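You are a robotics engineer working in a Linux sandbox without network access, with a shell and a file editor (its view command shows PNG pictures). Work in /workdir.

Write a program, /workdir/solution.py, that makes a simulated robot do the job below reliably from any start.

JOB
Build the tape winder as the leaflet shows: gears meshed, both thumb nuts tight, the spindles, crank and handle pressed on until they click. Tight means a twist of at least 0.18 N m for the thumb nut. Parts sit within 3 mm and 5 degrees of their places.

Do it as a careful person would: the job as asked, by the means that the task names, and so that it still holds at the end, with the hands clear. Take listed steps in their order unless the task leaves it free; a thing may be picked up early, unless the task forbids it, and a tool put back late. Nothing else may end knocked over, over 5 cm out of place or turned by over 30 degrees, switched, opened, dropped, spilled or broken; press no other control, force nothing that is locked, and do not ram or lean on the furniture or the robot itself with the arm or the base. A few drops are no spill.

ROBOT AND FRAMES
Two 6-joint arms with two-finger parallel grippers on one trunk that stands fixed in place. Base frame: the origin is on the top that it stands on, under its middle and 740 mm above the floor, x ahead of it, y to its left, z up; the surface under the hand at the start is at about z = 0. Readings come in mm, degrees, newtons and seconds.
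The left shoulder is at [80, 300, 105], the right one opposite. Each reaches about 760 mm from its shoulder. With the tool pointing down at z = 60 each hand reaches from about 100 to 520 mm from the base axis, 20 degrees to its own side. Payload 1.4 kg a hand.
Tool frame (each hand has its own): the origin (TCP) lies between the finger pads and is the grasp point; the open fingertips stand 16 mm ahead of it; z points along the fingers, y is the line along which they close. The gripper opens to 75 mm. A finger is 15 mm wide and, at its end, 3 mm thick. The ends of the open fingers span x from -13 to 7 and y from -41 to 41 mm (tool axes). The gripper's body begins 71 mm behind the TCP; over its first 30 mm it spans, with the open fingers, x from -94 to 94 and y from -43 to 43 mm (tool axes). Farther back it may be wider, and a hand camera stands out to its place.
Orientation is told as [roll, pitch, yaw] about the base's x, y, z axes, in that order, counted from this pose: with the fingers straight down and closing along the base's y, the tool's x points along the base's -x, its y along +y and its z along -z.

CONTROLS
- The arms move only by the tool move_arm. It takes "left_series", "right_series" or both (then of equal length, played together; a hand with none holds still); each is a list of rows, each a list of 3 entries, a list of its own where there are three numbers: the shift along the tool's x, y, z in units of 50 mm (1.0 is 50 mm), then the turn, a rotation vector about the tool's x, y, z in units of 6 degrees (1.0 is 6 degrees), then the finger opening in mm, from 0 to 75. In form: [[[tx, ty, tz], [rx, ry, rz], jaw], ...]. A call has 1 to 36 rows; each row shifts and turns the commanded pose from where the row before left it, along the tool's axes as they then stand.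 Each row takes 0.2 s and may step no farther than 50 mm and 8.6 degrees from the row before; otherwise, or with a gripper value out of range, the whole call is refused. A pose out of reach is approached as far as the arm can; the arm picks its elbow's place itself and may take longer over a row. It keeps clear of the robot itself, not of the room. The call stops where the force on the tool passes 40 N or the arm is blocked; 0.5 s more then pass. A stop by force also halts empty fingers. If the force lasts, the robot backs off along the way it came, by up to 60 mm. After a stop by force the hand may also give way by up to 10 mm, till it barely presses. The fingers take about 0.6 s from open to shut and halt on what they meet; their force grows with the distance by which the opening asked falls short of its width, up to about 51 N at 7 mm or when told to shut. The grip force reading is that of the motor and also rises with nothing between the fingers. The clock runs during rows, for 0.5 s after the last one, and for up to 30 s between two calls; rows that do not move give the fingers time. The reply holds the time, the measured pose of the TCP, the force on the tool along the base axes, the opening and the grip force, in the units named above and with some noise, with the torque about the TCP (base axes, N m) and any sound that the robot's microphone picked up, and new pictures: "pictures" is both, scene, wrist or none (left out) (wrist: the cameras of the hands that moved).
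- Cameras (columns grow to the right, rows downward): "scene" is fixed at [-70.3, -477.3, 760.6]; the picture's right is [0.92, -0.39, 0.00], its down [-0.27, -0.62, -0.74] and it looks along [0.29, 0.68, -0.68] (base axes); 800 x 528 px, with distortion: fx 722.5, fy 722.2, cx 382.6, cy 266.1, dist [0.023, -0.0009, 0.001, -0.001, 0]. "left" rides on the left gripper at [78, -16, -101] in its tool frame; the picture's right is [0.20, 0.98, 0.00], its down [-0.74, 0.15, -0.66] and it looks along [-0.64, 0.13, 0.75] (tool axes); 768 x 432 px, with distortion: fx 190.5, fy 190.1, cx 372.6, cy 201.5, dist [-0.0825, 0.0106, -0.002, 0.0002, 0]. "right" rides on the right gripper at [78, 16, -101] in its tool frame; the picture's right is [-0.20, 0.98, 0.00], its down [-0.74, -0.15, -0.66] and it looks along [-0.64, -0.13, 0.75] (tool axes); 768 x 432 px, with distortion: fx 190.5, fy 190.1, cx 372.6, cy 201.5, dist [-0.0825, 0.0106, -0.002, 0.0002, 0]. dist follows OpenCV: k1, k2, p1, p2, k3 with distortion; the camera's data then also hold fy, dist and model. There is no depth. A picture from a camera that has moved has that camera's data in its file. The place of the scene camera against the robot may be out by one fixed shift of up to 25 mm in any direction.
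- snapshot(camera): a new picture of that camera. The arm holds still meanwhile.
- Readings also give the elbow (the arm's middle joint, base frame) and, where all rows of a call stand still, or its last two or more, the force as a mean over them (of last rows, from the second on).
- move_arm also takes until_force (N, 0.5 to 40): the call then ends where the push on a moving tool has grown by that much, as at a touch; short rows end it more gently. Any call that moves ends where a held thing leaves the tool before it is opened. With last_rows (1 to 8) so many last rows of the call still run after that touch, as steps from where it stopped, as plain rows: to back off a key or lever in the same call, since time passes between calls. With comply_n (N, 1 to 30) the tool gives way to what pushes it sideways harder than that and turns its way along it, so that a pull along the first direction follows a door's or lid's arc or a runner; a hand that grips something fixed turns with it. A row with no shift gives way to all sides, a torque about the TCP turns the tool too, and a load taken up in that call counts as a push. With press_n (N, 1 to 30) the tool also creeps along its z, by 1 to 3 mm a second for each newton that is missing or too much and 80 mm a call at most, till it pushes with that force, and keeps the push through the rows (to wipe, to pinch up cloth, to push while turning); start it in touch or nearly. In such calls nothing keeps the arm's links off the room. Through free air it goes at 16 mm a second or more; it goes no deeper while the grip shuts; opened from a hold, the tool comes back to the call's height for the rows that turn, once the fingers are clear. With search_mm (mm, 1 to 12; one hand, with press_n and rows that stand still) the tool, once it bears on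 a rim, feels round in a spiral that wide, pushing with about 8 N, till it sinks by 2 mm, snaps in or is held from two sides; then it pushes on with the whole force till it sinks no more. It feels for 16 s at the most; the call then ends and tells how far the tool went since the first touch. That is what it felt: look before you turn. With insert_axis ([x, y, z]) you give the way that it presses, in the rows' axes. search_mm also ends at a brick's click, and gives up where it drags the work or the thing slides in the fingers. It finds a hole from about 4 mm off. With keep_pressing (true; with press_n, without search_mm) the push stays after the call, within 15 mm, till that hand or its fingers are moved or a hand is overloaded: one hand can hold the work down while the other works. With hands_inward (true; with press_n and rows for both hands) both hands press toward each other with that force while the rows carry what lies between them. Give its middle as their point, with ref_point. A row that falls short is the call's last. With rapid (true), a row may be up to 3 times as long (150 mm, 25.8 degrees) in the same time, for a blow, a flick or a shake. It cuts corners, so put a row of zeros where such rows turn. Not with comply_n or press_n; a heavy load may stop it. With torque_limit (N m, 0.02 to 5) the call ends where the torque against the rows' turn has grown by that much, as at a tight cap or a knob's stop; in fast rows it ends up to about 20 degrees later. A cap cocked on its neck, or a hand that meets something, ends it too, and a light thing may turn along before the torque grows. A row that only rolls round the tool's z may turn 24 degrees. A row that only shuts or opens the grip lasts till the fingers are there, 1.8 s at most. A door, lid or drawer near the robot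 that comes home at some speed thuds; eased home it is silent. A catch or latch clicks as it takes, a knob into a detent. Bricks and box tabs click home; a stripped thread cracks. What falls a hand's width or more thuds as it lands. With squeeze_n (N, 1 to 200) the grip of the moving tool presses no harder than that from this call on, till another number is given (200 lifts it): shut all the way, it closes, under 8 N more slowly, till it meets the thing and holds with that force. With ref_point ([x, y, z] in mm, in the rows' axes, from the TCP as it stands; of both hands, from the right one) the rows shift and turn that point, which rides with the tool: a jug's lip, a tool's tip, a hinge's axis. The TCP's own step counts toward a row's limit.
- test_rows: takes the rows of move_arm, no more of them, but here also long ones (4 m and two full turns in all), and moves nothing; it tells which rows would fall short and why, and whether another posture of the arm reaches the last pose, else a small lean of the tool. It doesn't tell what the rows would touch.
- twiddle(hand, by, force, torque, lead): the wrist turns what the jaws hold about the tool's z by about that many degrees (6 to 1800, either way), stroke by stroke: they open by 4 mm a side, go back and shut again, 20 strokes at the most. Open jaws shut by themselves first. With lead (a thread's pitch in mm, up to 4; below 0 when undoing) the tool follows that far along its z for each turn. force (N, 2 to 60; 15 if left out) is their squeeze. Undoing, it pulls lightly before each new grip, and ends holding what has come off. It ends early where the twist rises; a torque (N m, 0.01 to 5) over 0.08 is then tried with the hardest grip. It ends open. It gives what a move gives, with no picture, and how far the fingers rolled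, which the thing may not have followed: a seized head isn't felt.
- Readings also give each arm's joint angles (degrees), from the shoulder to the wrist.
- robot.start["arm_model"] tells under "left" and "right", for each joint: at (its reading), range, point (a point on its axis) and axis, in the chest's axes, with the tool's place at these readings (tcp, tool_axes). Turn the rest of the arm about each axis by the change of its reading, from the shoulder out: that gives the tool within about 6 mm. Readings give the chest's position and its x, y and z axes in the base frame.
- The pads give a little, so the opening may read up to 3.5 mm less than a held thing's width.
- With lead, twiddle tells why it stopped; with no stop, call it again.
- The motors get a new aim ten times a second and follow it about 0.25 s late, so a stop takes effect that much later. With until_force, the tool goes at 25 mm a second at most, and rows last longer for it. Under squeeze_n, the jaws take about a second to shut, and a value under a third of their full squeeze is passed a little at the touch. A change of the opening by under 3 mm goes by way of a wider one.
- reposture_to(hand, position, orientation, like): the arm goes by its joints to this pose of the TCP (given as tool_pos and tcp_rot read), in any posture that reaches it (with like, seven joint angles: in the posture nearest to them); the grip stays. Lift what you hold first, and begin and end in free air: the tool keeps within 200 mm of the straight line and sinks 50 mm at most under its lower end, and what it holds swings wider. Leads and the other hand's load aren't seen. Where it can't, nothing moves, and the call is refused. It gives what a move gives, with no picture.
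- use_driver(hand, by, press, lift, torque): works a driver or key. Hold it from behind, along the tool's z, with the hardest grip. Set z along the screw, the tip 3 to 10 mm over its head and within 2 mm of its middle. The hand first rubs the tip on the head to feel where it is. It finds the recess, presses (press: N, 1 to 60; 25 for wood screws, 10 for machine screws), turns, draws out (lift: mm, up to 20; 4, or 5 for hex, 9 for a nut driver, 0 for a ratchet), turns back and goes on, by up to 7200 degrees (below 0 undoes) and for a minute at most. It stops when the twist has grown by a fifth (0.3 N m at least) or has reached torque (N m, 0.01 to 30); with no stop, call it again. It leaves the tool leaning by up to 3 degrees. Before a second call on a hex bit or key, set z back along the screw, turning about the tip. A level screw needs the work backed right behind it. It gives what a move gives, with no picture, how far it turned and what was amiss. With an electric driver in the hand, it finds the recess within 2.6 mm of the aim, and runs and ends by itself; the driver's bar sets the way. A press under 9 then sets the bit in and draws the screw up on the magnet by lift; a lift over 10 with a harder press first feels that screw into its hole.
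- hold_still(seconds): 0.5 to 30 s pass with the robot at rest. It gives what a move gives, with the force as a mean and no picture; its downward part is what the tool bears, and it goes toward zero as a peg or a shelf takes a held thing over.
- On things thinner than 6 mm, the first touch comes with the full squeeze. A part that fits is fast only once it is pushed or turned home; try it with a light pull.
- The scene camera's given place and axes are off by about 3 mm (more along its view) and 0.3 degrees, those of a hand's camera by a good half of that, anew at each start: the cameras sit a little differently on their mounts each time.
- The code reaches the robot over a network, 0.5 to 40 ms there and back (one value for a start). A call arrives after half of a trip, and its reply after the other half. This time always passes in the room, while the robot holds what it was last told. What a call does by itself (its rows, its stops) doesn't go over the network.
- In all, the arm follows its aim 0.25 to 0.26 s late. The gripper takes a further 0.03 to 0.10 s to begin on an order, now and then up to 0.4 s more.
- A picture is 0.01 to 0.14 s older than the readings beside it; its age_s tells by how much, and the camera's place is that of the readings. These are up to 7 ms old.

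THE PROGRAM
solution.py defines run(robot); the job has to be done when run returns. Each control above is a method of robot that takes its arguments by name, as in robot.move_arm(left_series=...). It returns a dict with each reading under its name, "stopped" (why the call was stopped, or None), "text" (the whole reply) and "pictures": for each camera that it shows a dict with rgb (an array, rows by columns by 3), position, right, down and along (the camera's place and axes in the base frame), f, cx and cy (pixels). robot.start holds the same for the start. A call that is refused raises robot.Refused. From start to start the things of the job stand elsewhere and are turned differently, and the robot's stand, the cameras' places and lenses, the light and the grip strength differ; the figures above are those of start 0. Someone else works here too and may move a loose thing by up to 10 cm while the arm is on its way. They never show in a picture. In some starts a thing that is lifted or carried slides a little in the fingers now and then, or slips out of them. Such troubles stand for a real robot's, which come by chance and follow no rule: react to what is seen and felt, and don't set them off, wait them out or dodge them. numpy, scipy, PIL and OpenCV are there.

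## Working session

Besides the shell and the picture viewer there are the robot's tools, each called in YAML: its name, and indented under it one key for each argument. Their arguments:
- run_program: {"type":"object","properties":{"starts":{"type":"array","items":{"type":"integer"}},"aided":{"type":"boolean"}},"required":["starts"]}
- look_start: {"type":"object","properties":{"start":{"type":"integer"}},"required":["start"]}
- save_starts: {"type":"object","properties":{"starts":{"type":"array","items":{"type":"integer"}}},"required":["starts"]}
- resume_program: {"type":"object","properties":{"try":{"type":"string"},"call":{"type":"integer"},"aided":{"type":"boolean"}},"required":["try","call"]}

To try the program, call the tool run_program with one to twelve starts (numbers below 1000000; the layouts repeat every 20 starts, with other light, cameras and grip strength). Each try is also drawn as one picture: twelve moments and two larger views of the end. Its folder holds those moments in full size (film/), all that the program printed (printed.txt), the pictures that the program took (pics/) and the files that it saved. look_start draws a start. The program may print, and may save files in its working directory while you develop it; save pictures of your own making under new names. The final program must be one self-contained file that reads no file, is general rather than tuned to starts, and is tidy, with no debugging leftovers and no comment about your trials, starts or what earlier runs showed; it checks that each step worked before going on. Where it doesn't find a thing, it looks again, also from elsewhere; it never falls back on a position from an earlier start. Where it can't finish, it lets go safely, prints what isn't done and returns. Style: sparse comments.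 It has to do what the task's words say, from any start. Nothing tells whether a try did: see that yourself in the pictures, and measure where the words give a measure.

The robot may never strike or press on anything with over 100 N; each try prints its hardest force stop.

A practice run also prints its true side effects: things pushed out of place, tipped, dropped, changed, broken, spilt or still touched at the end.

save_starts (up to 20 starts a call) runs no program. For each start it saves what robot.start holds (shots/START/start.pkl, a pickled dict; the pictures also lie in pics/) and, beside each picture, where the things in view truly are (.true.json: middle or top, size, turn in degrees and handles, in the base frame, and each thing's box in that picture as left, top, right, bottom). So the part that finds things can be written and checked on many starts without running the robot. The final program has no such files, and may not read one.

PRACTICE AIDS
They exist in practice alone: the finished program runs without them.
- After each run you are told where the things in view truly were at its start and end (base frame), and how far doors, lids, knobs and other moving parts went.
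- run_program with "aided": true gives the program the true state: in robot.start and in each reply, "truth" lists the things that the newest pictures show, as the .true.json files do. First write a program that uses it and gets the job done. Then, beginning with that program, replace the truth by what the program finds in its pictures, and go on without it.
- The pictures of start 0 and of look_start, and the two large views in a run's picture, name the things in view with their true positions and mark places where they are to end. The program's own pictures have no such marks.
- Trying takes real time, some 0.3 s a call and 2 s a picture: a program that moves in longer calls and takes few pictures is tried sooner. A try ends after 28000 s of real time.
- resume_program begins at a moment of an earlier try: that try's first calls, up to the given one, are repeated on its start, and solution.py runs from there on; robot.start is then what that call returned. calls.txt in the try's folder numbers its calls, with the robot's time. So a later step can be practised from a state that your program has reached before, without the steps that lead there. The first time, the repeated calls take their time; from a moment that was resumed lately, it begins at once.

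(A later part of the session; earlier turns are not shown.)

```bash
cd /workdir; cat src/f_job.py
```

```text
# ---------------------------------------------------------------- the job

OVERHEAD = 98.
LOOKOUTS = [(270, 190, 140, 0, 0), (300, 30, 120, -45, 0), (290, 170, 120, -80, 0), (290, 200, 120, 70, 0),
            (300, 450, 120, 25, 0), (320, 150, 120, -10, 20)]
FURTHER = [(200, 110, 150, -55, 0), (350, 300, 140, 0, 0), (340, -90, 130, -55, 15), (290, 560, 130, 50, 0),
           (200, 400, 150, 35, 0), (400, 90, 130, -30, 5), (190, -60, 140, -70, 0), (400, 480, 130, 25, 5)]
CRANK_SEAT = upright([*STUDS[2], 46], -60 * DEG)
NUT_SEAT, THREAD, PITCH = 60.1, 7.3, 1.25

# The leaflet's steps: the part, its seat on the base, and the height at which it starts to go on.
STEPS = [*[(BEARING, upright([*p, 17.5]), 23.2) for p in STUDS],
         (SPINDLE_GEAR, upright([*STUDS[0], 17.5]), 24.5),
         (CRANK_GEAR, upright([*STUDS[2], 17.5]), 24.5),
         (DOUBLE_GEAR, upright([*STUDS[1], 17.5]), 28.),
         *[(PILLAR, upright([*p, PLATE]), ROD_TOP) for p in RODS],
         (DECK, upright([RODS[0][0], 0, 50]), ROD_TOP),
         *[(WASHER, upright([*p, 58.1]), ROD_TOP) for p in RODS],
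         *[(NUT, upright([*p, NUT_SEAT + THREAD]), ROD_TOP) for p in RODS],
         (IDLER, upright([RODS[0][0], PEG, 58.1]), 63.5),
         (DRIVE, upright([*STUDS[0], 58.2]), 63.5),
         (CRANK, CRANK_SEAT, 55.5),
         (HANDLE, CRANK_SEAT @ pose((0, -CRANK_ARM, 8.2)), 66.)]
NUT_GRIP, STROKE, TWIST = tool_pose((0, 0, 7 + TIP)), 106, .3
CLICKING = (IDLER, DRIVE, CRANK, HANDLE)


def clearance(tool, jaw, points):
    """Roughly the least distance from the points to the fingers and the gripper's body."""
    x, y, z = at(inv(tool), points).T
    y = np.abs(y) - jaw / 2
    thick, back = np.interp(z, [-55, -10, 16], [26, 7, 3]), np.interp(z, [-45, -10, 2, 16], [-45, -25, -17, -5.5])
    fingers = np.max([x - 7, back - x, -y, y - thick, z - TIP], 0)
    housing = np.max([np.abs(x) - 94, y + jaw / 2 - 50, z + 66], 0)
    return min(fingers.min(), housing.min() - 4)


def borne_out(view, body, least=.25):
    return (view.supports.get(body) or 0) > .45 and view.agreement.get(body, 0) > least


class Builder:
    def __init__(self, robot):
        self.robot, self.arm = robot, Arm(robot)
        self.world = World(self.arm)
        self.held, self.source, self.likeness, self.mounted = None, None, 0., []

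    # Looking

    def look(self, view=None, fingers=False):
        """Takes in the last picture, gives up loose parts that have gone, and looks out for all that is missing."""
        world, view = self.world, view or self.world.view()
        for body, support in world.see(view, fingers).items():
            if body.parent is None and support is not None and support < .35 and (fingers or norm(body.T[:3, 3] - view.eye) < 300):
                dbg("gone", body.kind.name, body.index, support)  #DBG
                world.lose(body, rough=False)
        if world.discover(view, [b for b in world.bodies if b.T is None]):
            world.see(view, fingers)
        deck = world.body(DECK)
        if deck.T is not None and deck.parent is None and borne_out(view, deck) and view.reversed_deck(deck.T):
            deck.T = deck.T @ upright((0, 0, 0), np.pi)
            dbg("deck reversed")  #DBG
        dbg_view(self, view)  #DBG
        return view

    def visit(self, x, y, z, yaw, lean):
        goal = tool_pose((x, y, z + 25 * bool(self.held)), yaw * DEG, lean * DEG)
        self.arm.follow(self.arm.route(goal), still=2, picture=True)
        return self.look(fingers=self.arm.width > 74)

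    def survey(self):
        """Looks round, then goes through the same pictures again with what they taught about the arm."""
        world = self.world
        views = [self.visit(*lookout) for lookout in LOOKOUTS]
        world.forget()
        for view in views:
            self.look(view, True)
        self.arm.limits[1, 3] -= max(0, world.x[3] - .5 * DEG)  # the wrist meets its stop that much sooner
        dbg("cal", world.x[:6] / DEG, world.x[6], world.x[7:12] / DEG, world.x[12:15], world.x[15:18] / DEG, world.fingers.T[:3, 3])  #DBG

    def search(self, body):
        self.rise()
        body.rough = True
        last = (self.world.tool()[:3, 3] if body.last is None else body.last)[:2]
        for lookout in sorted(LOOKOUTS + FURTHER, key=lambda p: norm(p[:2] - last)):
            self.visit(*lookout)
            if body.T is not None:
                return
        raise Trouble(f"the {body.kind.name} is nowhere in sight")

    def off(self, body, seat):
        """How far the body is from the seat, in mm and degrees."""
        return between(seat, inv(self.world.base.T) @ self.world.place_of(body)) / spread(1, 1)

    # Moving

    def over(self, goal):
        """The pose above the goal at which the hand and its load clear everything on the table."""
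        points = [[7, 0, TIP], [-5.5, 0, TIP]]
        if self.held:
            points = np.vstack([points, at(self.held.T, self.held.kind.points)])
        return raised(goal, max(0, OVERHEAD - at(goal, points)[:, 2].min()))

    def rise(self):
        self.arm.follow(self.arm.route(self.world.reading_for(self.over(self.world.tool())), pace=10))

    def hover(self, goal, **options):
        """Goes up, across and down to the goal."""
        here, stops = self.world.tool(), [raised(goal, 14)]
        if norm((goal - here)[:2, 3]) > 12 or norm(between(here, goal)[3:]) > 10 * DEG:
            stops = [self.over(here), self.over(stops[0])] + stops
        way = self.arm.route(*map(self.world.reading_for, stops))
        if self.arm.settle(self.world.reading_for(goal), way, **options)["stopped"]:
            raise Trouble("the hand was stopped on its way")

    def align(self, goal, within=.7):
        """Brings the tool to rest at the goal, closely across and roughly in height."""
        read = self.world.reading_for(goal)
        for attempt in range(5):
            error = between(self.arm.read, read)
            dbg("  align", error[:3], error[3:] / DEG)  #DBG
            if norm(error[:2]) < within + .15 * attempt and abs(error[2]) < 2.5 + attempt and norm(error[3:]) < .8 * DEG:
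                break
            self.arm.settle(nudged(read, -error * (.35 if attempt and norm(error[:3]) < 2 else 0)))

    def shift(self, height, **options):
        """Goes straight up or down by the height."""
        return self.arm.glide(self.world.reading_for(raised(self.world.tool(), height)), **options)

    def descend(self, goal, beyond):
        """Goes the last stretch down to a grip, in small steps where the joints stick, and not much beyond it."""
        world, arm = self.world, self.arm
        self.shift(goal[2, 3] + 1.5 - world.tool()[2, 3])
        for _ in range(7):
            left = between(world.tool(), goal)[:3]
            dbg("  at grip", left)  #DBG
            aside = left[:2] * .7 * (norm(left[:2]) > 1.8)
            if left[2] > beyond:
                self.shift(1)
            elif left[2] < -.9 or aside.any():
                arm.play([nudged(arm.aim, np.r_[aside, np.clip(left[2], -2.2, 0), 0, 0, 0])] * 2)
            else:
                break

    def press(self, force, depth, pace=3.):
        """Goes down till the push has grown by the force, and eases off."""
        arm, aim, read = self.arm, self.arm.aim, self.arm.read
        reply = self.shift(-depth - 1.3 * force - 3, pace=pace, touching=True, until_force=force)
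        if not reply["stopped"]:
            arm.play(line(arm.aim, raised(arm.aim, arm.read[2, 3] - arm.aim[2, 3])))
        dbg("  press", force, bool(reply["stopped"]), reply["left_force"], between(read, arm.read)[:3], between(aim, arm.aim)[:3])  #DBG

    def roll(self, place, grip, start, end, drop=0., step=7., **options):
        """Turns the tool from one yaw to another about an upright axis; `grip` is its pose on that axis at yaw 0."""
        yaws = np.linspace(start, end, int(abs(end - start) / (step * DEG)) + 2)[1:]
        goals = [upright(place - UP * drop * min(1, (i + 1) / 2), yaw) @ grip for i, yaw in enumerate(yaws)]
        return self.arm.follow(self.world.angles_for(goals), rapid=step > 8, **options)

    # Choosing grips

    def obstacles(self, but):
        return np.vstack([at(self.world.place_of(b), b.kind.points) for b in self.world.known() if b is not but])

    def cost(self, tool, jaw, points, headroom):
        """How awkward a tool pose is: out of reach, close to things, or far round from the arm's own direction."""
        arm = self.arm
        read = self.world.reading_for(raised(tool, headroom + 10))
        q = arm.ik(read)
        miss = between(arm.fk(q), read)
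        margin = min((q - arm.limits[0]).min(), (arm.limits[1] - q).min()) / DEG
        return (20 * norm(miss / spread(1, 1)) + 2 * max(0, 4 - margin) + max(0, 55 - q[2] / DEG) / 2
                + max(0, 9 - clearance(tool, jaw, points)) ** 2 / 2 + abs(q[5]) / DEG / 30)

    def grip_on(self, body, yaw, lean=0.):
        tool = tool_pose((0, 0, 0), yaw, lean)
        tip = tool[:3, :3] @ [.5, 0, TIP]
        tool[:3, 3] = at(self.world.place_of(body), [0, 0, body.kind.tips + 6.5 * np.sin(lean)]) - tip
        return tool

    def seat_costs(self, kind, hold, seat, travel, points):
        """Cost and tool yaw for each way in which a part, held like that, can be brought to its seat."""
        goal = self.world.base.T @ seat
        poses = [goal] if kind.turns else [upright(goal[:3, 3], self.arm.radial(goal) + turn * DEG - heading(inv(hold)))
                                           for turn in range(-80, 81, 16)]
        return [(self.cost(T @ inv(hold), kind.width + 9, points, travel + 4), heading(T @ inv(hold))) for T in poses]

    def choose_grip(self, body, seat, travel):
        """Yaw and lean of the tool, to suit the arm both where the part lies and at its seat."""
        kind, points, T = body.kind, self.obstacles(body), self.world.place_of(body)
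        yaws = self.arm.radial(T) + np.arange(-80, 81, 20) * DEG
        if kind.turns:
            yaws = [heading(T) + (side + off) * DEG for side in (-90, 90) for off in ((0,) if kind is DECK else (-20, 0, 20))]
        best = (np.inf,)
        for lean in np.arange(0, 33, 4) * DEG:
            later = None
            for yaw in yaws:
                grip = self.grip_on(body, yaw, lean)
                if kind.turns or later is None:
                    later = min(self.seat_costs(kind, inv(grip) @ T, seat, travel, points))[0]
                now = self.cost(grip, kind.width + 14, points, kind.height - kind.tips + 5)
                best = min(best, (now + later + lean / DEG / 2, yaw, lean))
            if best[0] < lean / DEG / 2 + 4 + 12 * kind.turns:
                break
        dbg("grip", kind.name, best[0], best[1] / DEG, best[2] / DEG, self.arm.ik(self.grip_on(body, *best[1:])) / DEG)  #DBG
        return best[1:]

    def choose_yaw(self, body, seat, travel, tried):
        """The seat, turned to suit the arm if the held part is round, and to give a fresh view after a miss."""
        options = self.seat_costs(body.kind, body.T, seat, travel, self.obstacles(body))
        cost, yaw = min(options, key=lambda o: o[0] + sum(5 * max(0, 1 - abs(wrap(o[1] - old))) for old in tried))
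        dbg("yaw", cost)  #DBG
        tried.append(yaw)
        return seat if body.kind.turns else upright(seat[:3, 3], yaw - heading(inv(body.T)) - heading(self.world.base.T))

    # One part

    def pick(self, body, seat, travel):
        world, arm, kind = self.world, self.arm, body.kind
        yaw, lean = self.choose_grip(body, seat, travel)
        rise = kind.height - kind.tips + 5
        for extra in (25, 0) if body.rough else (0,):
            self.hover(raised(self.grip_on(body, yaw, lean), rise + extra), jaw=kind.width + 14, picture=True)
            world.loosen(body, spread((1, 1, .1), 0))
            expected = body.T
            view = self.look()
            dbg("  above", None if body.T is None else (body.T - expected)[:3, 3], view.supports.get(body), view.agreement.get(body))  #DBG
            if body.T is not None and not borne_out(view, body, .15):
                world.lose(body)
            if body.T is None or norm((body.T - expected)[:3, 3]) > 15 or kind.turns and abs(wrap(heading(body.T) - heading(expected))) > .3:
                raise Trouble("it is not where it was")
        grip = self.grip_on(body, yaw, lean)
        self.align(raised(grip, rise), 1.)
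        self.descend(grip, np.clip(kind.tips + 1, 2, 5))
        arm.wait(2, jaw=0, picture=True, squeeze_n=200)
        if abs(arm.width + 1 - kind.width) > 3.5:
            world.lose(body)
            raise Trouble("the fingers missed it")
        place = world.tool() @ self.centred(body)
        if body.parent is None:
            body.T[:2, 3] = place[:2, 3]
            world.loosen(body, spread((1, 1, .2), (.5, .5, 0)))
            self.likeness = self.look().agreement.get(body, 0)
        if body.T is None:
            body.T = place
        world.set(body, self.centred(body), spread((.4, .15, .5), (.5, 1, .5)), TOOL)
        self.held, self.source, arm.load = body, world.tool(), kind.width
        dbg("  held", self.likeness, arm.width, arm.reply["left_grasp_force"], body.T[:3, 3], "was", (inv(world.tool()) @ place)[:3, 3])  #DBG
        self.shift(14)

    def centred(self, body):
        """The body's pose on the tool once the fingers have shut on it."""
        T = inv(self.world.tool()) @ self.world.place_of(body)
        T[1, 3] = self.world.fingers.T[1, 3]
        return T

    def check_base(self, view):
        world, base = self.world, self.world.base
        if base.T is not None and not borne_out(view, base):
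            world.relocate(view, base, [base.T], spread((8, 8, .2), (.1, .1, 5)))
        if base.T is None or not borne_out(view, base):
            world.lose(base)
            raise Trouble("the base is not where it was")

    def poised(self, body, seat, height):
        """The tool's pose with the held body that high over the seat."""
        return raised(self.world.base.T @ seat, height) @ inv(body.T)

    def present(self, body, seat, travel):
        """Holds the body just over where it goes on. Returns the seat, which for the handle follows the crank."""
        world, crank = self.world, self.world.body(CRANK)

        def aimed():
            return upright([*at(crank.T, [0, -CRANK_ARM, 0])[:2], seat[2, 3]], heading(seat)) if body.kind is HANDLE else seat

        self.hover(self.poised(body, aimed(), travel + 4), picture=True)
        world.loosen(body, spread((.5, .1, 1), (.3, 2, .3)))
        world.loosen(world.base, spread((.5, .5, 0), (0, 0, .3)))
        if body.kind is HANDLE:
            world.loosen(crank, spread(0, (0, 0, 3)))
        before, view = body.T, self.look()
        self.check_base(view)
        if not borne_out(view, body) or norm((body.T - before)[:3, 3]) > 1.5 or view.agreement[body] < .65 * self.likeness:
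            down = -world.tool()[2, :3]
            poses = [nudged(before, np.r_[down * slid, 0, turn * DEG, 0]) for slid in (0, 4, 8) for turn in (0, -10, 10)]
            world.relocate(view, body, [body.T] + poses, spread((1.5, .3, 2), (.5, 4, 1)))
        self.likeness = view.agreement.get(body, 0)
        dbg("  in hand", self.arm.width, body.T[:3, 3], between(body.T, pose(R=DOWN))[3:] / DEG, view.agreement.get(body), view.agreement.get(world.base))  #DBG
        return aimed()

    def mesh(self, body, seat):
        """Twists the gear to and fro under a light push till its teeth drop between those of both neighbours."""
        world = self.world
        yaw, way = heading(world.place_of(body)), -np.sign(self.arm.q[5] + 1e-6)
        self.arm.glide(world.reading_for(self.poised(body, seat, 7.5)), pace=2.5, touching=True, still=2)
        for turn in np.array([8] * 5 + [-8] * 8 + [8] * 3) * way * DEG:
            off = self.off(body, seat)
            dbg("  mesh", off)  #DBG
            if off[2] < 5.5 or norm(off[:2]) > 3.5:
                break
            place = at(world.base.T @ seat, [0, 0, min(off[2], 9.5) - 3.5])
            self.roll(place, inv(body.T), yaw, yaw + turn, touching=True, still=2)
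            yaw += turn

    def push_home(self, body, seat, travel):
        """Presses the body down, harder if it sticks on the way. Tells whether it got home."""
        kind, sounds = body.kind, self.arm.sounds
        sounds.clear()
        home = 10 if kind is WASHER else min(5, .62 * travel)
        for force in (6, 8, 11, 16, 24) if kind in CLICKING else (6, 8, 11):
            left = self.off(body, seat)[2]
            self.press(force, max(left, 0), 4. if left > 20 else 2.5)
            left = self.off(body, seat)[2]
            dbg("  in", self.off(body, seat), *sounds)  #DBG
            if any("snap" in sound for sound in sounds) if kind in CLICKING else left < (home if force > 6 else home - 2.5):
                return True
            if force > 6 and left > max(travel - 2, home + .8):
                return False
        return left < .5

    def insert(self, body, seat, travel, miss):
        """Tries the seat, then points round it that lie that far off."""
        for k in range(5):
            aside = np.r_[spin(UP * (k * np.pi / 2 + miss))[:2, 0] * miss * (k > 0), 0, 0, 0, 0]
            if k:
                self.shift(travel + 6 - self.off(body, seat)[2])
            self.align(self.poised(body, nudged(seat, aside), travel + 4))
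            dbg("  over", self.off(body, seat), aside[:2])  #DBG
            if body.kind is DOUBLE_GEAR:
                self.mesh(body, seat)
            if self.push_home(body, seat, travel):
                return
            if not miss:
                break
        raise Trouble("it does not go on")

    def release(self, body, seat):
        """Lets go, and checks from above that the body sits on its seat."""
        world, kind = self.world, body.kind
        left = upright(seat[:3, 3], heading(inv(world.base.T) @ world.place_of(body)))
        self.held = self.arm.load = None
        self.arm.wait(2, jaw=kind.width + 9)
        sigma = spread((.3, .3, 2), (1, 1, 3 * bool(kind.teeth or kind.turns)))
        world.set(body, left, sigma, world.base)
        self.shift(max(25, kind.height - kind.tips + 12), still=2, picture=True)
        view = self.look()
        if not borne_out(view, body):
            world.relocate(view, body, [raised(left, z) for z in (0, 4, 8, 13)], sigma)
        dbg("  left at", self.off(body, seat), view.supports.get(body), view.agreement.get(body))  #DBG
        if view.supports.get(body) is not None and view.supports[body] < .2:
            world.lose(body)
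            raise Trouble("it fell off")
        if borne_out(view, body) and self.off(body, seat)[2] > 2.5:
            raise Trouble("it stands too high")

    def recover(self):
        """Gets the hand clear after a mishap, with its load if it still has one."""
        if self.held and not self.arm.load:
            self.world.lose(self.held)
            self.held = None
        if not self.held:
            self.arm.wait(2, jaw=min(75, self.arm.width + 12))
        self.rise()

    def mount(self, kind, seat, entry):
        world = self.world
        body = min((b for b in world.bodies if b.kind is kind and b not in self.mounted),
                   key=lambda b: np.inf if b.T is None else norm(b.T[:2, 3] - self.arm.pivots[0, :2]))
        travel, tried = entry - seat[2, 3], []
        for _ in range(10):
            try:
                for needed in (world.base, body):
                    if needed.T is None:
                        self.search(needed)
                if self.held is not body:
                    self.pick(body, seat, travel)
                miss = (0, 1.6, 2.8)[len(tried) % 3]
                aimed = self.present(body, self.choose_yaw(body, seat, travel, tried), travel)
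                self.insert(body, aimed, travel, miss)
                self.release(body, aimed)
                self.mounted.append(body)
                dbg_mark("placed " + kind.name)  #DBG
                return body
            except Trouble as why:
                print(f"{kind.name}: {why}")
                dbg("TROUBLE", kind.name, why)  #DBG
                self.recover()
        raise Trouble(f"the {kind.name} is not in place")

    # A nut, given by the point on the base at which its underside is reckoned to be

    def swing(self, point, turn, **options):
        """Turns the hand about the nut's rod, to that many degrees from the arm's direction. Returns how far it went."""
        place = at(self.world.base.T, point)
        out = self.arm.radial(pose(place))
        start = wrap(heading(self.world.tool()) - out)
        self.roll(place, NUT_GRIP, out + start, out + turn * DEG, **options)
        return start - wrap(heading(self.world.tool()) - out)

    def take_nut(self, point, turn, squeeze, look):
        world, arm = self.world, self.arm
        self.swing(point + UP * .7, turn, step=18, jaw=42, picture=look, still=2)
        if look:
            world.loosen(world.base, spread((1, 1, 0), (0, 0, 1)))
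            self.check_base(self.look())
        goal = upright(at(world.base.T, point), heading(world.tool())) @ NUT_GRIP
        dbg("  nut", self.mounted[-1].T[:3, 3], between(world.tool(), goal)[:3], "base", world.base.T[:2, 3], heading(world.base.T) / DEG, arm.reply["time"])  #DBG
        if norm(between(world.tool(), goal)[:3]) > 2.5:
            arm.glide(world.reading_for(goal), pace=2)
        arm.wait(1, jaw=0, squeeze_n=squeeze)
        if abs(arm.width + 1 - NUT.width) > 4:
            raise Trouble("the fingers missed it")

    def run_down(self, nut, point, idle):
        """Turns the nut on, stroke by stroke, till it stops. `idle` gathers the twist read while it runs free."""
        arm = self.arm
        for stroke in range(16):
            self.take_nut(point, STROKE, 20, stroke % 5 == 0)
            fast = point[2] > NUT_SEAT + 1.6
            turned = self.swing(point, -STROKE, step=15 if fast else 7, drop=1.5, touching=True, torque_limit=.25 if fast else .12)
            stopped, twist = arm.reply["stopped"], arm.reply["left_torque"][2]
            nut.T[2, 3] = point[2] = max(NUT_SEAT, point[2] - PITCH * turned / (2 * np.pi))
            self.world.loosen(nut, spread((0, 0, .3), 0))
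            dbg("  stroke", turned / DEG, point[2] - NUT_SEAT, stopped, arm.reply["left_torque"], arm.reply["left_force"], arm.width)  #DBG
            arm.wait(1, jaw=42)
            if not stopped:
                idle.append(twist)
            elif point[2] < NUT_SEAT + 3:
                return
        raise Trouble("it does not come down")

    def tighten(self, point, idle):
        """Turns on in small steps, with the hardest grip, till the twist read is well over the one asked."""
        arm = self.arm
        self.take_nut(point, 50, 200, True)
        place, yaw, twists = at(self.world.base.T, point), heading(self.world.tool()), [0.]
        while len(twists) < 32 and np.mean(twists[-2:]) < TWIST:
            self.roll(place, NUT_GRIP, yaw, yaw - 4 * DEG, 1.5, touching=True, still=2)
            twists.append(arm.reply["left_torque"][2] - idle)
            yaw -= 4 * DEG
        dbg("  twists", np.array(twists), idle)  #DBG
        arm.play(line(arm.aim, arm.read))
        arm.wait(1, jaw=42)
        if np.mean(twists[-2:]) < TWIST:
            raise Trouble("it is not tight yet")
        print(f"thumb nut: tightened with {twists[-1]:.2f} N m")

    def screw(self, nut, seat):
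        point, idle = seat[:3, 3].copy(), []
        for _ in range(4):
            try:
                if self.world.base.T is None:
                    self.search(self.world.base)
                place = at(self.world.base.T, point)
                self.hover(upright(place + UP * 20, self.arm.radial(pose(place)) + STROKE * DEG) @ NUT_GRIP, jaw=42, picture=True)
                self.check_base(self.look())
                self.shift(-19)
                self.run_down(nut, point, idle)
                self.tighten(point, np.median(idle or .1))
                self.shift(25)
                dbg_mark("tight")  #DBG
                return
            except Trouble as why:
                print(f"thumb nut: {why}")
                dbg("TROUBLE", "screw", why)  #DBG
                self.recover()
        raise Trouble("the thumb nut is not tight")

    # The whole

    def build(self, steps):
        """Works through the steps, striking off each one that is done."""
        while steps:
            kind, seat, entry = steps[0]
            body = self.mount(kind, seat, entry)
            if kind is NUT:
                self.screw(body, seat)
            del steps[0]

    def withdraw(self):
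        """Puts back whatever is still held and takes the hand clear."""
        if self.held:
            self.hover(raised(self.source, 20))
            self.press(6, 20)
            self.held = self.arm.load = None
            self.arm.wait(2, jaw=min(75, self.arm.width + 12))
        self.rise()
        self.arm.follow(self.arm.route(raised(self.arm.read, 30)), jaw=75)


def run(robot):
    builder, steps = Builder(robot), list(STEPS)
    builder = dbg_builder(robot)  #DBG
    try:
        builder.survey()
        builder.build(steps)
        print("The tape winder is built.")
    except (Trouble, robot.Refused) as why:
        print(f"Stopped: {why}. Not done: {', '.join(step[0].name for step in steps)}.")
    try:
        builder.withdraw()
    except (Trouble, robot.Refused):
        robot.move_arm(left_series=[[[0, 0, 0], [0, 0, 0], 75]])
```

View /workdir/start0/pics/000_scene.png

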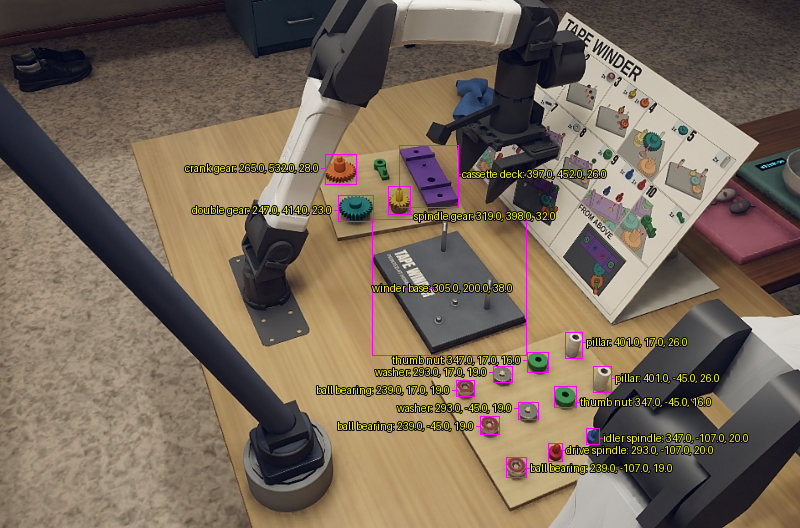

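```bash
cd /workdir; ls; ls dev; ls runs | tail -12; ls runs/016_start45; cat dev/harness.py dev/full.py dev/build.py dev/ed.py dev/log.sh
```

```text
dev
pics
runs
shots
solution.py
src
start0
G.pkl
V.pkl
V2.pkl
__pycache__
ba.py
build.py
col.py
ed.py
exp_mesh_nut.py
exp_tight.py
full.py
geo.py
harness.py
kin.py
lag.py
lag2.py
log.sh
main.py
model.py
mont.py
off.py
ovs.py
plot.py
replay.py
shape.py
show.py
t1.py
vis.py
x0.py
x1.py
x2.py
010_start42
011_start0
012_start42
013_start42
014_start41
014_start42
015_start42
015_start43
016_start44
016_start45
016_start46
016_start47
calls.pkl
calls.txt
ck
film
film.png
log.txt
ov
pics
printed.txt
solution.py
start.pkl
views.pkl
import sys,os,pickle,time,json,traceback,cv2,numpy as np
sys.path.insert(0,'/workdir/dev')
import build; from show import overlay
M=build.load()
M.dbg_builder=lambda r:setup(r)
class Spy:
    def __init__(s,robot,n0=0):
        s._r=robot; s.start=robot.start; s.Refused=robot.Refused; s.n=n0; s.f=open('calls.pkl','ab'); s.loud=False
    def __getattr__(s,name):
        f=getattr(s._r,name)
        def call(**kw):
            r=f(**kw); s.n+=1
            pickle.dump((s.n,name,kw,{k:v for k,v in r.items() if k!='pictures'},{c:{k:(v if k!='rgb' else cv2.imencode('.png',v)[1]) for k,v in p.items()} for c,p in r.get('pictures',{}).items()}),s.f); s.f.flush()
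            extra=[l for l in r['text'].split('\n') if not l.startswith(('time','left_','right_','chest','left joints','right joints','stops so'))]
            if r['stopped'] or extra or s.loud: M.dbg(f'   [{s.n} t={r["time"]}]',name,{k:v for k,v in kw.items() if 'series' not in k and k not in('pictures','insert_axis')},r['stopped'],'|'.join(extra)[:300],r['left_force'])
            return r
        return call
def setup(robot,ck=None):
    log=open('log.txt','a'); S={'n':0}
    def dbg(*a): print(*[round(float(x),2) if isinstance(x,(float,np.floating)) else x for x in a],file=log,flush=True)
    def dbg_view(b,v):
        os.makedirs('ov',exist_ok=True); cv2.imwrite(f'ov/{spy.n:03d}.jpg',overlay(M,b.world,v),[1,92])
        pl=b.world.arrange(v); pickle.dump((spy.n,v.T,v.q,v.width,{o.index:T for o,T in pl.items()},{o.index:s for o,s in v.supports.items()},{o.index:s for o,s in v.agreement.items()}),open('views.pkl','ab'))
        low=' '.join(f'{o.kind.name[:5]}{o.index}:{s:.1f}/{v.agreement.get(o,0):.1f}' for o,s in v.supports.items() if s is not None and (s<.5 or v.agreement.get(o,1)<.3))
        dbg(f'   pic{spy.n} nu',b.world.x[18:21],low)
    M.dbg,M.dbg_view=dbg,dbg_view; M.dbg_rows=lambda a:None
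    if ck:
        st=pickle.load(open(ck,'rb')); spy=Spy(robot,st['n']); now=robot.start; spy.start=st['start']; b=M.Builder(spy); restore(b,st); b.arm.take(now)
    else:
        spy=Spy(robot); pickle.dump(robot.start,open('start.pkl','wb')); b=M.Builder(spy)
    def dbg_mark(name):
        os.makedirs('ck',exist_ok=True); pickle.dump(state(b),open(f'ck/{spy.n:03d}.pkl','wb')); dbg(f'== {name} call {spy.n} t={b.arm.reply["time"]} real={time.time()-t0:.0f}')
    t0=time.time(); M.dbg_mark=dbg_mark
    return b
def enc(v): return ('B',v.index) if isinstance(v,M.Body) else ('L',[enc(x) for x in v]) if isinstance(v,list) else ('D',[(enc(k),enc(x)) for k,x in v.items()]) if isinstance(v,dict) else ('V',v)
def dec(e,B): return B[e[1]] if e[0]=='B' else [dec(x,B) for x in e[1]] if e[0]=='L' else {dec(k,B):dec(x,B) for k,x in e[1]} if e[0]=='D' else (M.TOOL if isinstance(e[1],str) and e[1]=='tool' else e[1])
def state(b):
    w=b.world; f=lambda o,skip:{k:enc(v) for k,v in o.__dict__.items() if k not in skip}
    st={k:v for k,v in b.robot.start.items()}; st['pictures']={'left':{k:v for k,v in st['pictures']['left'].items() if k!='rgb'}}
    return dict(n=b.robot.n,start=st,b=f(b,('robot','arm','world')),w=f(w,('arm','bodies')),a=f(b.arm,('robot','reply')),B=[f(o,('kind',)) for o in w.bodies+[w.fingers]])
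def restore(b,st):
    B=b.world.bodies+[b.world.fingers]
    for o,d in [(b,st['b']),(b.world,st['w']),(b.arm,st['a'])]+list(zip(B,st['B'])):
        for k,e in d.items(): setattr(o,k,dec(e,B))
def calls(run):
    f=open(f'/workdir/runs/{run}/calls.pkl','rb'); out={}
    while True:
        try: n,name,kw,r,p=pickle.load(f)
        except EOFError: return out
        r['pictures']={c:{k:(v if k!='rgb' else cv2.imdecode(v,1)) for k,v in q.items()} for c,q in p.items()}; out[n]=(name,kw,r)
import sys; sys.path.insert(0,'/workdir/dev')
from harness import *
from main import run
import glob,sys,re
def source(debug=True):
    s=''.join(open(f).read() for f in sorted(glob.glob('/workdir/src/*.py')))
    if not debug: s=''.join(l for l in s.splitlines(True) if '#DBG' not in l)
    return s
def load():
    import types,numpy as np
    open('/workdir/dev/main.py','w').write(source())
    m=types.ModuleType('main'); m.__file__='/workdir/dev/main.py'; sys.modules['main']=m
    np.set_printoptions(precision=2,suppress=True,linewidth=200)
    m.dbg=lambda *a: print(*[round(float(x),2) if isinstance(x,(float,np.floating)) else x for x in a])
    exec(compile(source(),'/workdir/dev/main.py','exec'),m.__dict__); return m
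if __name__=='__main__': open('/workdir/solution.py','w').write(source(False))
def sub(path,a,b,n=1):
    path='/workdir/src/'+{'a':'a_geo','b':'b_parts','c':'c_view','d':'d_arm','e':'e_world','f':'f_job'}.get(path,path)+'.py'
    s=open(path).read(); assert s.count(a)>=1,(path,a); open(path,'w').write(s.replace(a,b) if n==0 else s.replace(a,b,n))
cat /workdir/runs/$1*/log.txt | sed 's/np.float32//g; s/np.float64//g; s/array//g; s/  */ /g; s/\[ /[/g; s/ \]/]/g; s/stopped in row \([0-9]*\) (left hand): /row\1 /g; s/; the commanded pose[^|[]*//g' | grep -v 'changed by as much as was asked' | grep -v '^ pic[0-9]* nu \[[^]]*\] $' | grep -v "^ home False\|^yaw [0-5]\." | cut -c1-${2:-200}
```

```bash
cd /workdir; for s in 44 45 46; do echo "#### $s"; sh dev/log.sh 016_start$s 200 | awk '/== placed drive/{p=1} p' | grep -v "align\|^found\|at grip" | head -70; done
```

```text
#### 44
== placed drive spindle call 374 t=994.0 real=1276
grip crank 10.29 72.59 0.0 [-45.34 26.31 94.64 59.04 90. 27.24]
 above [-0.02 -0.27 -0.01] 0.97 0.79
 held 0.78 20.9 60.1 [0.85 -0. 17.56] was [1.17 0.03 17.54]
yaw 9.32
 in hand 20.9 [0.79 0.03 17.88] [0.13 0.21 -70.1] 0.8 0.98
 over [0.22 -0.9 14.11 0.2 -0.11 -0.1] [0. 0.]
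 press 6 True [-0.7, -0.2, -0.8] [-0.7 1.4 -15.3] [0.25 0.67 -11.04]
 in [-0.63 0.5 -1.22 0.16 0.08 -0.] snap
 pic387 nu [0.45 -0.38 -0.68] thumb9:0.3/0.0
 left at [-0.13 0.15 -1.71 -0.23 0.04 0.52] 0.95 0.78
== placed crank call 387 t=1029.9 real=1312
grip handle 14.32 -48.7 28.0 [48.7 44.77 64.7 42.53 90. -0.]
 above [0.33 0.28 -0.] 1.0 0.57
 held 0.6 17.2 59.9 [6.68 -0.01 25.52] was [6.73 -0.12 25.51]
 pic397 nu [-0.2 -0.22 -0.31] spind2:0.0/0.0
 in hand 17.2 [6.64 -0.07 25.36] [12.21 -26.85 48.08] 0.85 0.8
 over [0.62 -0.42 17.49 -0.01 0.01 0.04] [0. 0.]
 press 6 True [0.8, 0.6, -0.4] [-1.1 -3.7 -8.8] [-0.81 -4.07 -6.56]
 in [0.07 -4.78 8.87 -1.27 -0.06 -0.25]
 press 8 True [-0.6, 0.5, 0.7] [1.1 -2.8 -9.2] [1.1 -2.8 -9.2]
 in [1.73 -7.62 -0.14 -1.87 -0.46 -0.36]
 press 11 True [-0.3, -0.3, 1.0] [2.5 -4.2 -0.6] [2.5 -4.2 -0.6]
 in [5.15 -11.91 -0.26 -3.13 -1.48 -0.33]
 press 16 True [-2.1, 3.4, 1.6] [5.7 -8.9 -1.1] [5.7 -8.9 -1.1]
 in [12.73 -20.75 -0.41 -5.31 -3.55 -0.34]
 press 24 False [-1.2, -0.3, 11.7] [7.4 -10. -1.2] [-1.38 1.36 -8.8]
 in [22.15 -30.41 -0.6 -7.53 -5.69 -0.67]
 pic406 nu [-0.19 -0.14 -0.64] spind2:0.0/0.0 crank3:0.8/0.1 doubl4:0.9/0.2 crank5:0.3/0.0 pilla14:0.6/0.2 handl17:0.2/0.0
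 relocate handle [(0.02), (0.02), (0.04), (0.04)]
 left at [0.09 0.08 0.75 -0.04 -0.18 -1.03] 0.17 None
TROUBLE handle it fell off
 pic410 nu [-0.27 -0.4 -0.26] crank3:0.7/0.2 doubl4:0.9/0.2 crank5:0.2/0.0
 pic411 nu [-0.09 0.17 -0.06] doubl4:0.9/0.2 crank5:0.3/0.0
 pic412 nu [-0.03 0.51 0.19] crank3:0.8/0.2 doubl4:1.0/0.3 crank5:0.2/0.0
grip handle 1.48 -58.12 0.0 [58.12 9.65 109.38 60.97 90. -0.]
gone handle 17 0.19
 pic413 nu [-0.18 -0.15 -0.1] crank3:0.7/0.2 doubl4:1.0/0.2 crank5:0.2/0.0 handl17:0.2/0.0
 above None 0.19 None
TROUBLE handle it is not where it was
 pic417 nu [-0.34 -0.46 -0.28] doubl4:0.9/0.2 crank5:0.2/0.0
 pic419 nu [-0.39 -0.24 0.4] crank3:0.8/0.1 crank5:0.2/0.0
grip handle 1.49 -57.11 0.0 [57.12 8.84 108.97 62.19 90. -0.]
 pic420 nu [-0.3 -0.34 -0.08] doubl4:1.0/0.3 crank5:0.2/0.0
 above [5.34 11.04 12.68] 0.87 0.37
TROUBLE handle it is not where it was
grip handle 1.48 -54.76 0.0 [54.76 6.93 108.21 64.86 90. -0.]
 pic423 nu [-0.31 -0.38 -0.11] doubl4:1.0/0.3 crank5:0.2/0.0
 above [0.36 -0.03 0.17] 0.91 0.32
 pic424 nu [-0.41 -0.35 -0.34] crank3:0.7/0.1 doubl4:1.0/0.2 crank5:0.2/0.0
 above [0.02 0.12 0.13] 0.88 0.34
 pic427 nu [-0.29 -0.06 -0.34] crank3:0.8/0.1 doubl4:0.9/0.2 crank5:0.2/0.0
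 held 0.49 17.3 59.6 [-0.54 -0.01 23.49] was [0.39 -0.19 23.84]
 pic429 nu [-0.08 -0.02 -0.18] crank5:0.0/0.0
 in hand 17.3 [-0.31 0.05 23.51] [0.42 -0.42 54.95] 0.37 1.0
 over [-0.25 0.92 14.92 0.17 0.1 0.4] [-0. 0.]
 press 6 False [-0.5, -0.8, 1.9] [-1.5 2.5 -23.7] [-0.54 0.23 -19.75]
 in [-2.05 3.44 -8.84 0.28 0.35 0.49]
 press 8 True [0.1, -0.6, -0.2] [-2.9 -2.2 -5.2] [-3.21 -0.54 -5.]
 in [-4.84 0.42 -14.13 -0.87 0.86 0.27]
 press 11 True [2.0, -1.3, 1.1] [-2.7 -0.9 -2.1] [-2.7 -0.9 -2.1]
 in [-7.63 -1.09 -16.31 -1.5 1.36 0.26]
 press 16 True [-1.1, 0.4, 0.6] [-3.1 -6.4 -9.1] [-3.1 -6.4 -9.1]
 in [-10.29 -8.57 -25.59 -3.29 2.38 -0.03]
 press 24 True [-1.2, 0.5, 1.1] [-4.7 -8.2 -2.9] [-4.7 -8.2 -2.9]
 in [-14.44 -18.65 -28.56 -6.61 3.56 -0.2]
 pic439 nu [-0.14 0.16 -0.09] deck1:0.9/0.3 doubl4:0.8/0.2 crank5:0.0/0.0 pilla14:0.9/0.2 handl17:0.6/0.1
 relocate handle [(0.11), (0.03), (0.06), (0.04)]
 left at [-0.08 0.1 -0.77 -0.02 -0.16 -0.3] 0.6 0.13
== placed handle call 439 t=1195.8 real=1547
#### 45
== placed drive spindle call 392 t=1043.7 real=1350
grip crank 8.23 63.42 0.0 [-44.2 25.38 96.06 58.55 89.99 19.23]
 above [-0.12 -0.07 0.] 0.97 0.77
 held 0.7 20.5 51.1 [0.03 -0.23 18.36] was [-0.01 -0.18 18.32]
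yaw 8.01
 pic403 nu [0.17 -0.24 0.] thumb10:0.0/0.0 washe12:0.5/0.0
 in hand 20.5 [-0.3 -0.23 18.06] [-0.2 0.3 -69.86] 0.69 0.97
 over [-0.33 -0.53 12.82 -0.15 -0.13 -0.16] [0. 0.]
 press 6 True [-1.5, 1.1, -0.2] [-0.1 1. -12.9] [0.89 0.34 -8.06]
 in [-0.44 0.59 -0.02 -0.25 -0.16 0.04] snap
 pic407 nu [0.31 -0.29 -0.38] thumb9:0.5/0.6
 left at [-0.01 0.14 -0.87 -0.25 0.14 0.62] 0.93 0.8
== placed crank call 407 t=1085.8 real=1389
grip handle 13.05 -50.0 24.0 [49.99 45.56 62.19 48.25 89.99 -0.01]
 above [1.34 0.48 -0.] 1.0 0.5
 held 0.6 17.3 51.5 [3.5 -0.23 23.96] was [3.64 -0.33 23.92]
 pic414 nu [-0.34 -0.03 -0.53] spind2:0.0/0.0 pilla14:0.7/0.3
 in hand 17.2 [3.88 -0.23 24.18] [10.47 -22.45 49.08] 0.74 0.83
 over [0.2 0.52 14.8 -0.03 -0. -0.04] [0. 0.]
 press 6 True [0.1, -0.4, 0.3] [0.4 -4. -5.8] [0.8 -4.48 -2.04]
 in [0.46 -3.81 8.86 -1.06 0.36 -0.04]
 press 8 True [-0.8, 2.6, -2.0] [-2. 0.2 -2.8] [-2. 0.2 -2.8]
 in [-1.75 -3.42 6.1 -0.76 0.88 -0.22]
 press 11 True [-0.3, 0.5, 0.0] [2.5 -3.6 -6.5] [2.5 -3.6 -6.5]
 in [1. -7.2 -0.53 -1.53 0.4 -0.16]
 press 16 True [-0.8, 0.6, 1.0] [2.1 -3.8 -0.1] [2.1 -3.8 -0.1]
 in [3.48 -11.59 -0.82 -2.9 -0.44 -0.2]
 press 24 False [-4.0, 3.1, 17.6] [5.6 -8.5 0.] [-1.27 0.59 -5.6]
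 in [9.92 -20.91 -1.12 -4.83 -2.21 -0.48]
 pic426 nu [-0.27 0.27 -0.98] spind2:0.0/0.0 crank5:0.5/0.2 washe12:0.5/0.3 pilla14:0.7/0.2 handl17:0.4/0.0
 relocate handle [(0.04), (0.05), (0.07), (0.08)]
 left at [0. -0.01 0.97 -0.03 -0.09 -0.52] 0.36 None
== placed handle call 426 t=1148.0 real=1486
#### 46
== placed drive spindle call 312 t=896.1 real=1196
grip crank 10.82 67.58 0.0 [-40.18 25.1 96.48 58.42 90. 27.4]
 above [0.38 -0.07 -0.03] 0.96 0.7
 held 0.59 20.8 53.0 [0.29 0.43 18.18] was [0.52 0.38 18.14]
yaw 8.32
 pic319 nu [0.15 0.14 -0.12] pilla13:0.8/0.2
 in hand 20.8 [0.21 0.45 18.8] [-0.15 -0. -70.68] 0.63 0.99
 over [0.38 -0.27 13.34 0.01 0.11 0.25] [0. 0.]
 press 6 True [0.7, 0.2, -0.2] [-0.4 1.1 -15.] [0.54 0.4 -10.18]
 in [0.05 0.82 -1.6 -0.01 0.2 0.36] snap
 pic325 nu [0.58 -0.09 -0.51] thumb9:0.0/0.0 thumb10:0.5/0.9 pilla13:0.8/0.1
 left at [-0.05 -0.03 -1.22 0.03 0.32 -0.3] 0.95 0.72
== placed crank call 325 t=931.3 real=1232
grip handle 14.65 -51.99 24.0 [51.99 46.71 60.23 49.05 90. 0.]
 above [0.78 0.08 0.01] 1.0 0.36
 held 0.47 17.4 52.8 [5.7 0.43 25.68] was [5.53 0.38 25.74]
 pic332 nu [-0.35 -0.2 -0.37] spind2:0.0/0.0 washe11:0.5/0.4 pilla14:0.6/0.1
 in hand 17.5 [5.67 0.44 25.39] [11.22 -22.92 50.89] 0.62 0.77
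 over [-0.35 -0.05 16.55 -0.1 -0.02 0.19] [0. 0.]
 press 6 True [-1.1, 0.6, 1.9] [0.1 -1. -16.5] [0.43 -1.46 -12.94]
 in [-0.14 -1.15 0.04 -0.43 -0.01 0.15] snap
 pic336 nu [-0.3 -0.02 -0.67] spind2:0.0/0.0 pilla14:0.6/0.3 handl17:0.9/0.3
 left at [-0.13 -0.23 -0.08 0.13 -0.05 0.15] 0.89 0.29
== placed handle call 336 t=977.7 real=1289
```

```bash
cd /workdir; sh dev/log.sh 016_start47 200 | grep -v "align\|^ nut\|^ stroke" | head -120
```

```text
found base 0.98 [310.4 196.4 0.] -1.01 [(0.54), (0.95)]
found washer 0.91 [296.56 11.99 18.] 0.12 [(0.76)]
found washer 0.89 [296.81 -52.75 18.] 0.13 [(0.8)]
found pillar 0.82 [404.52 -51.92 9.] -0.41 [(0.9)]
found pillar 0.82 [405.22 10.6 9.] -0.34 [(0.88)]
found deck 0.96 [373.63 459.62 18.] -3.06 [(0.81), (0.72)]
found spindle gear 0.87 [298.08 394.76 9.] -1.75 [(0.85)]
found handle 0.94 [405.97 -118.07 9.] -0.08 [(0.9)]
found crank gear 0.9 [234.06 524.58 9.] 2.97 [(0.95)]
found double gear 0.94 [227.18 407.15 9.] 4.13 [(0.7)]
found thumb nut 0.92 [349.15 -49.75 9.] -0.39 [(0.97)]
found thumb nut 0.91 [350.23 12.3 9.] -0.4 [(0.98)]
found crank 0.85 [306.95 522.21 9.] -3.34 [(0.88), (0.46)]
found drive spindle 0.95 [294.36 -110.76 9.] -0.59 [(0.9)]
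found bearing 0.73 [241.71 13.68 15.] -0.08 [(0.67)]
found bearing 0.68 [240.99 -49.01 15.] -0.05 [(0.65)]
found idler spindle 0.79 [348.23 -111.33 9.] -0.44 [(0.86)]
found bearing 0.67 [231.22 -108.14 15.] -0.01 [(0.39)]
cal [-1.03 0.19 1.85 0.27 -1.92 0.07] 9.06 [0.38 -0.69 0.19 0.56 0.62] [0.39 2.74 2.08] [-0.15 -0.29 -0.12] [-0.43 -0.02 -0.22]
grip bearing 1.89 -59.23 0.0 [59.22 25.38 95.01 59.6 90. -0.]
 above [0.49 0.2 0.02] 1.0 0.68
 at grip [0.44 0.17 -1.94]
 at grip [-0.18 1.1 0.37]
 held 0.31 20.2 58.0 [1.53 -0.04 15.7] was [1.5 0.01 15.65]
 in hand 20.2 [1.47 -0.07 16.04] [-0.58 0.78 59.07] 0.48 0.92
 over [0.43 0.64 9.71 -0.04 -0.17 0.1] [0. 0.]
 press 6 True [1.4, -1.3, 1.7] [0.1 -0.7 -9.8] [1.84 -1.29 -4.53]
 in [0.51 0.06 -0.01 -0.08 -0.08 0.1]
 left at [0.03 -0.09 -0.19 -0.02 -0.12 0.11] 1.0 0.6
== placed bearing call 19 t=68.7 real=81
grip bearing 1.05 -63.87 0.0 [63.86 37.66 75.87 66.46 90. -0.]
 above [0.44 0.3 0.] 1.0 0.54
 at grip [-0.4 0.11 -1.86]
 at grip [0.09 -0.33 -0.27]
 held 0.4 20.3 57.7 [-0.14 -0.01 14.95] was [0.03 -0.07 14.98]
 in hand 20.3 [-0.44 -0.06 14.66] [-0.79 0.96 63.55] 0.59 0.91
 over [0.61 0.14 9.53 -0. -0.13 0.18] [0. 0.]
 press 6 True [-0.4, -0.5, 0.7] [-1. -0.8 -8.4] [0.58 -1.81 -3.42]
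 in [-0.43 -0.64 1.22 -0.29 0.16 0.09]
 press 8 True [-1.7, 0.0, -1.1] [-0.6 0. 0.3] [-0.6 0. 0.3]
 in [-1.05 -0.62 1.54 -0.24 0.24 0.09]
 left at [-0.03 -0.06 -0.57 -0.11 0.02 0.09] 1.0 0.66
== placed bearing call 32 t=102.9 real=117
grip bearing 2.07 -7.39 0.0 [62.65 47.26 59.43 73.29 90. 55.25]
 above [0.46 0.35 0.06] 0.97 0.52
 at grip [-0.94 0.14 -1.19]
 at grip [-0.85 0.52 -0.75]
 pic37 nu [-0.07 -0.1 -0.24] deck1:0.4/0.0
 held 0.39 20.7 58.2 [2.19 0.08 16.97] was [1.82 0.33 16.98]
 in hand 20.7 [1.94 0.06 16.85] [-0.18 0.26 7.3] 0.44 0.95
 over [0.22 0.18 10.21 0.1 0.1 -0.38] [0. 0.]
 press 6 True [0.0, -0.6, 1.0] [-0.5 -0.4 -10.4] [0.87 -1.6 -5.59]
 in [-0.32 -0.08 -0.05 0.14 0.45 -0.38]
gone spindle gear 2 0.28
 pic43 nu [-0.09 -0.67 -0.39] spind2:0.3/0.0
 left at [-0.01 0.01 -0.17 -0.08 0.04 -0.38] 0.99 0.69
== placed bearing call 43 t=133.5 real=147
found spindle gear 0.79 [280.31 400.69 4.86] -1.63 [(0.59)]
grip spindle gear 0.02 24.42 0.0 [-24.42 7.26 117.64 55.09 90. -0.]
 above [-0.53 1.27 5.2] 0.98 0.55
 above [0.44 0.07 0.69] 0.98 0.7
 at grip [0.44 -0.75 -4.76]
 at grip [0.54 -0.85 -4.56]
 at grip [0.54 -0.75 -4.46]
 at grip [0.54 -0.75 -4.36]
 at grip [0.54 -0.85 -3.86]
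 at grip [0.54 -0.85 -3.76]
 at grip [0.76 -0.93 -3.47]
 held 0.67 10.5 57.8 [0.69 0.08 42.82] was [0.82 0.4 43.61]
 in hand 10.5 [1.01 0.12 42.32] [0.04 -1.66 -27.48] 0.74 0.96
 over [-0.79 -0.22 12. 0.33 -0.08 0.11] [0. 0.]
 press 6 True [-3.0, 1.1, 0.2] [-2.3 1.5 -10.] [-1.16 0.97 -4.67]
 in [-3.35 1.48 2.15 0.48 0.27 0.12]
 press 8 True [-2.9, 1.2, 0.0] [-1.7 1.2 -0.8] [-1.7 1.2 -0.8]
 in [-5.51 2.77 1.52 0.67 0.94 0.12]
 pic64 nu [-0.16 -0.45 -0.12] spind2:0.5/0.0 crank5:0.1/0.0
 relocate spindle gear [(0.07), (0.05), (0.05), (0.06)]
 left at [-0.02 -0.11 0.34 0.17 0.1 0.12] 0.46 None
== placed spindle gear call 64 t=177.8 real=200
grip crank gear 2.83 56.59 0.0 [-56.59 13.15 109.97 56.87 90. -0.]
 above [0.24 0.23 0.03] 0.98 0.76
 at grip [-0.26 -1.26 -2.61]
 at grip [0.02 -1.24 -0.02]
 held 0.8 18.4 58.2 [1.63 0.05 28.93] was [1.56 0.01 28.87]
 pic71 nu [0.04 -0.22 -0.23] spind2:0.6/0.2
 in hand 18.4 [1.14 0.06 28.75] [0.24 0.59 -51.76] 0.94 0.94
 over [-0.3 -0.6 9.68 -0.26 -0.17 0.16] [0. 0.]
 press 6 True [-1.3, 0.9, -0.3] [-0.4 0.5 -9.6] [0.8 -0.55 -4.77]
 in [-0.67 0.04 0.15 -0.27 -0.17 0.16]
 pic75 nu [0.04 -0.41 -0.38] spind2:0.5/0.2
 left at [0.04 0. -1.02 0.06 0.06 -0.] 0.97 0.93
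== placed crank gear call 75 t=211.2 real=232
grip double gear 1.69 36.43 0.0 [-36.44 -6.95 129.4 57.54 90. -0.]
 above [-0.01 -0.15 -0.01] 0.96 0.85
 at grip [0.23 0.17 -0.69]
 held 0.8 18.4 58.1 [-0.44 0.05 37.76] was [-0.27 -0.02 37.74]
 pic80 nu [-0.39 -0.18 0.2] spind2:0.3/0.0
 in hand 18.4 [-0.6 0.06 37.77] [0.42 0.69 -31.9] 0.9 0.94
 over [0.45 -0.06 14.89 0.23 0.12 -0.01] [0. 0.]
 mesh [-2.24 0.84 10.73 -0.13 0.21 -0.]
 mesh [-2.32 -1.35 9.76 -0.57 0.03 7.7]
 mesh [-2.22 -1.85 9.07 -0.62 0.21 15.49]
 mesh [-1.05 -2.71 9.26 -0.72 -0.02 23.38]
 mesh [-1.6 -2.24 8.43 -0.67 0.07 31.77]
 mesh [-1.02 -0.87 5.77 -0.49 0.06 39.77]
 mesh [-0.6 -0.61 2.64 -0.51 0.32 32.28]
 press 6 True [-1.7, 0.3, 0.5] [-0.1 0.4 -2.5] [-0.95 1.19 -0.74]
 in [-0.66 -0.27 0.14 -0.65 0.29 32.48]
 pic91 nu [0.67 0.49 -0.34] spind2:0.0/0.0
 left at [0.04 0.13 0.08 -0.28 0.39 32.27] 0.96 0.79
== placed double gear call 91 t=247.5 real=279
grip pillar 2.56 39.46 0.0 [34.89 41.24 67.55 71.2 90. 74.35]
 pic92 nu [-0.45 0.36 -0.08] spind2:0.0/0.0
 above [0.49 0.22 -0.03] 0.87 0.93
 at grip [0.68 -0.41 0.29]
 pic96 nu [-0.19 0.12 0.06] spind2:0.0/0.0
 held 0.45 14.9 58.3 [0.28 0.05 31.93] was [0.18 0.4 31.92]
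 pic98 nu [-0.74 -0.26 0.19] spind2:0.0/0.0
 in hand 14.9 [-0.02 0.04 31.35] [0.41 0.99 -39.79] 0.83 0.84
 over [0.31 0.38 60.54 -0.01 0.07 -0.05] [0. 0.]
```

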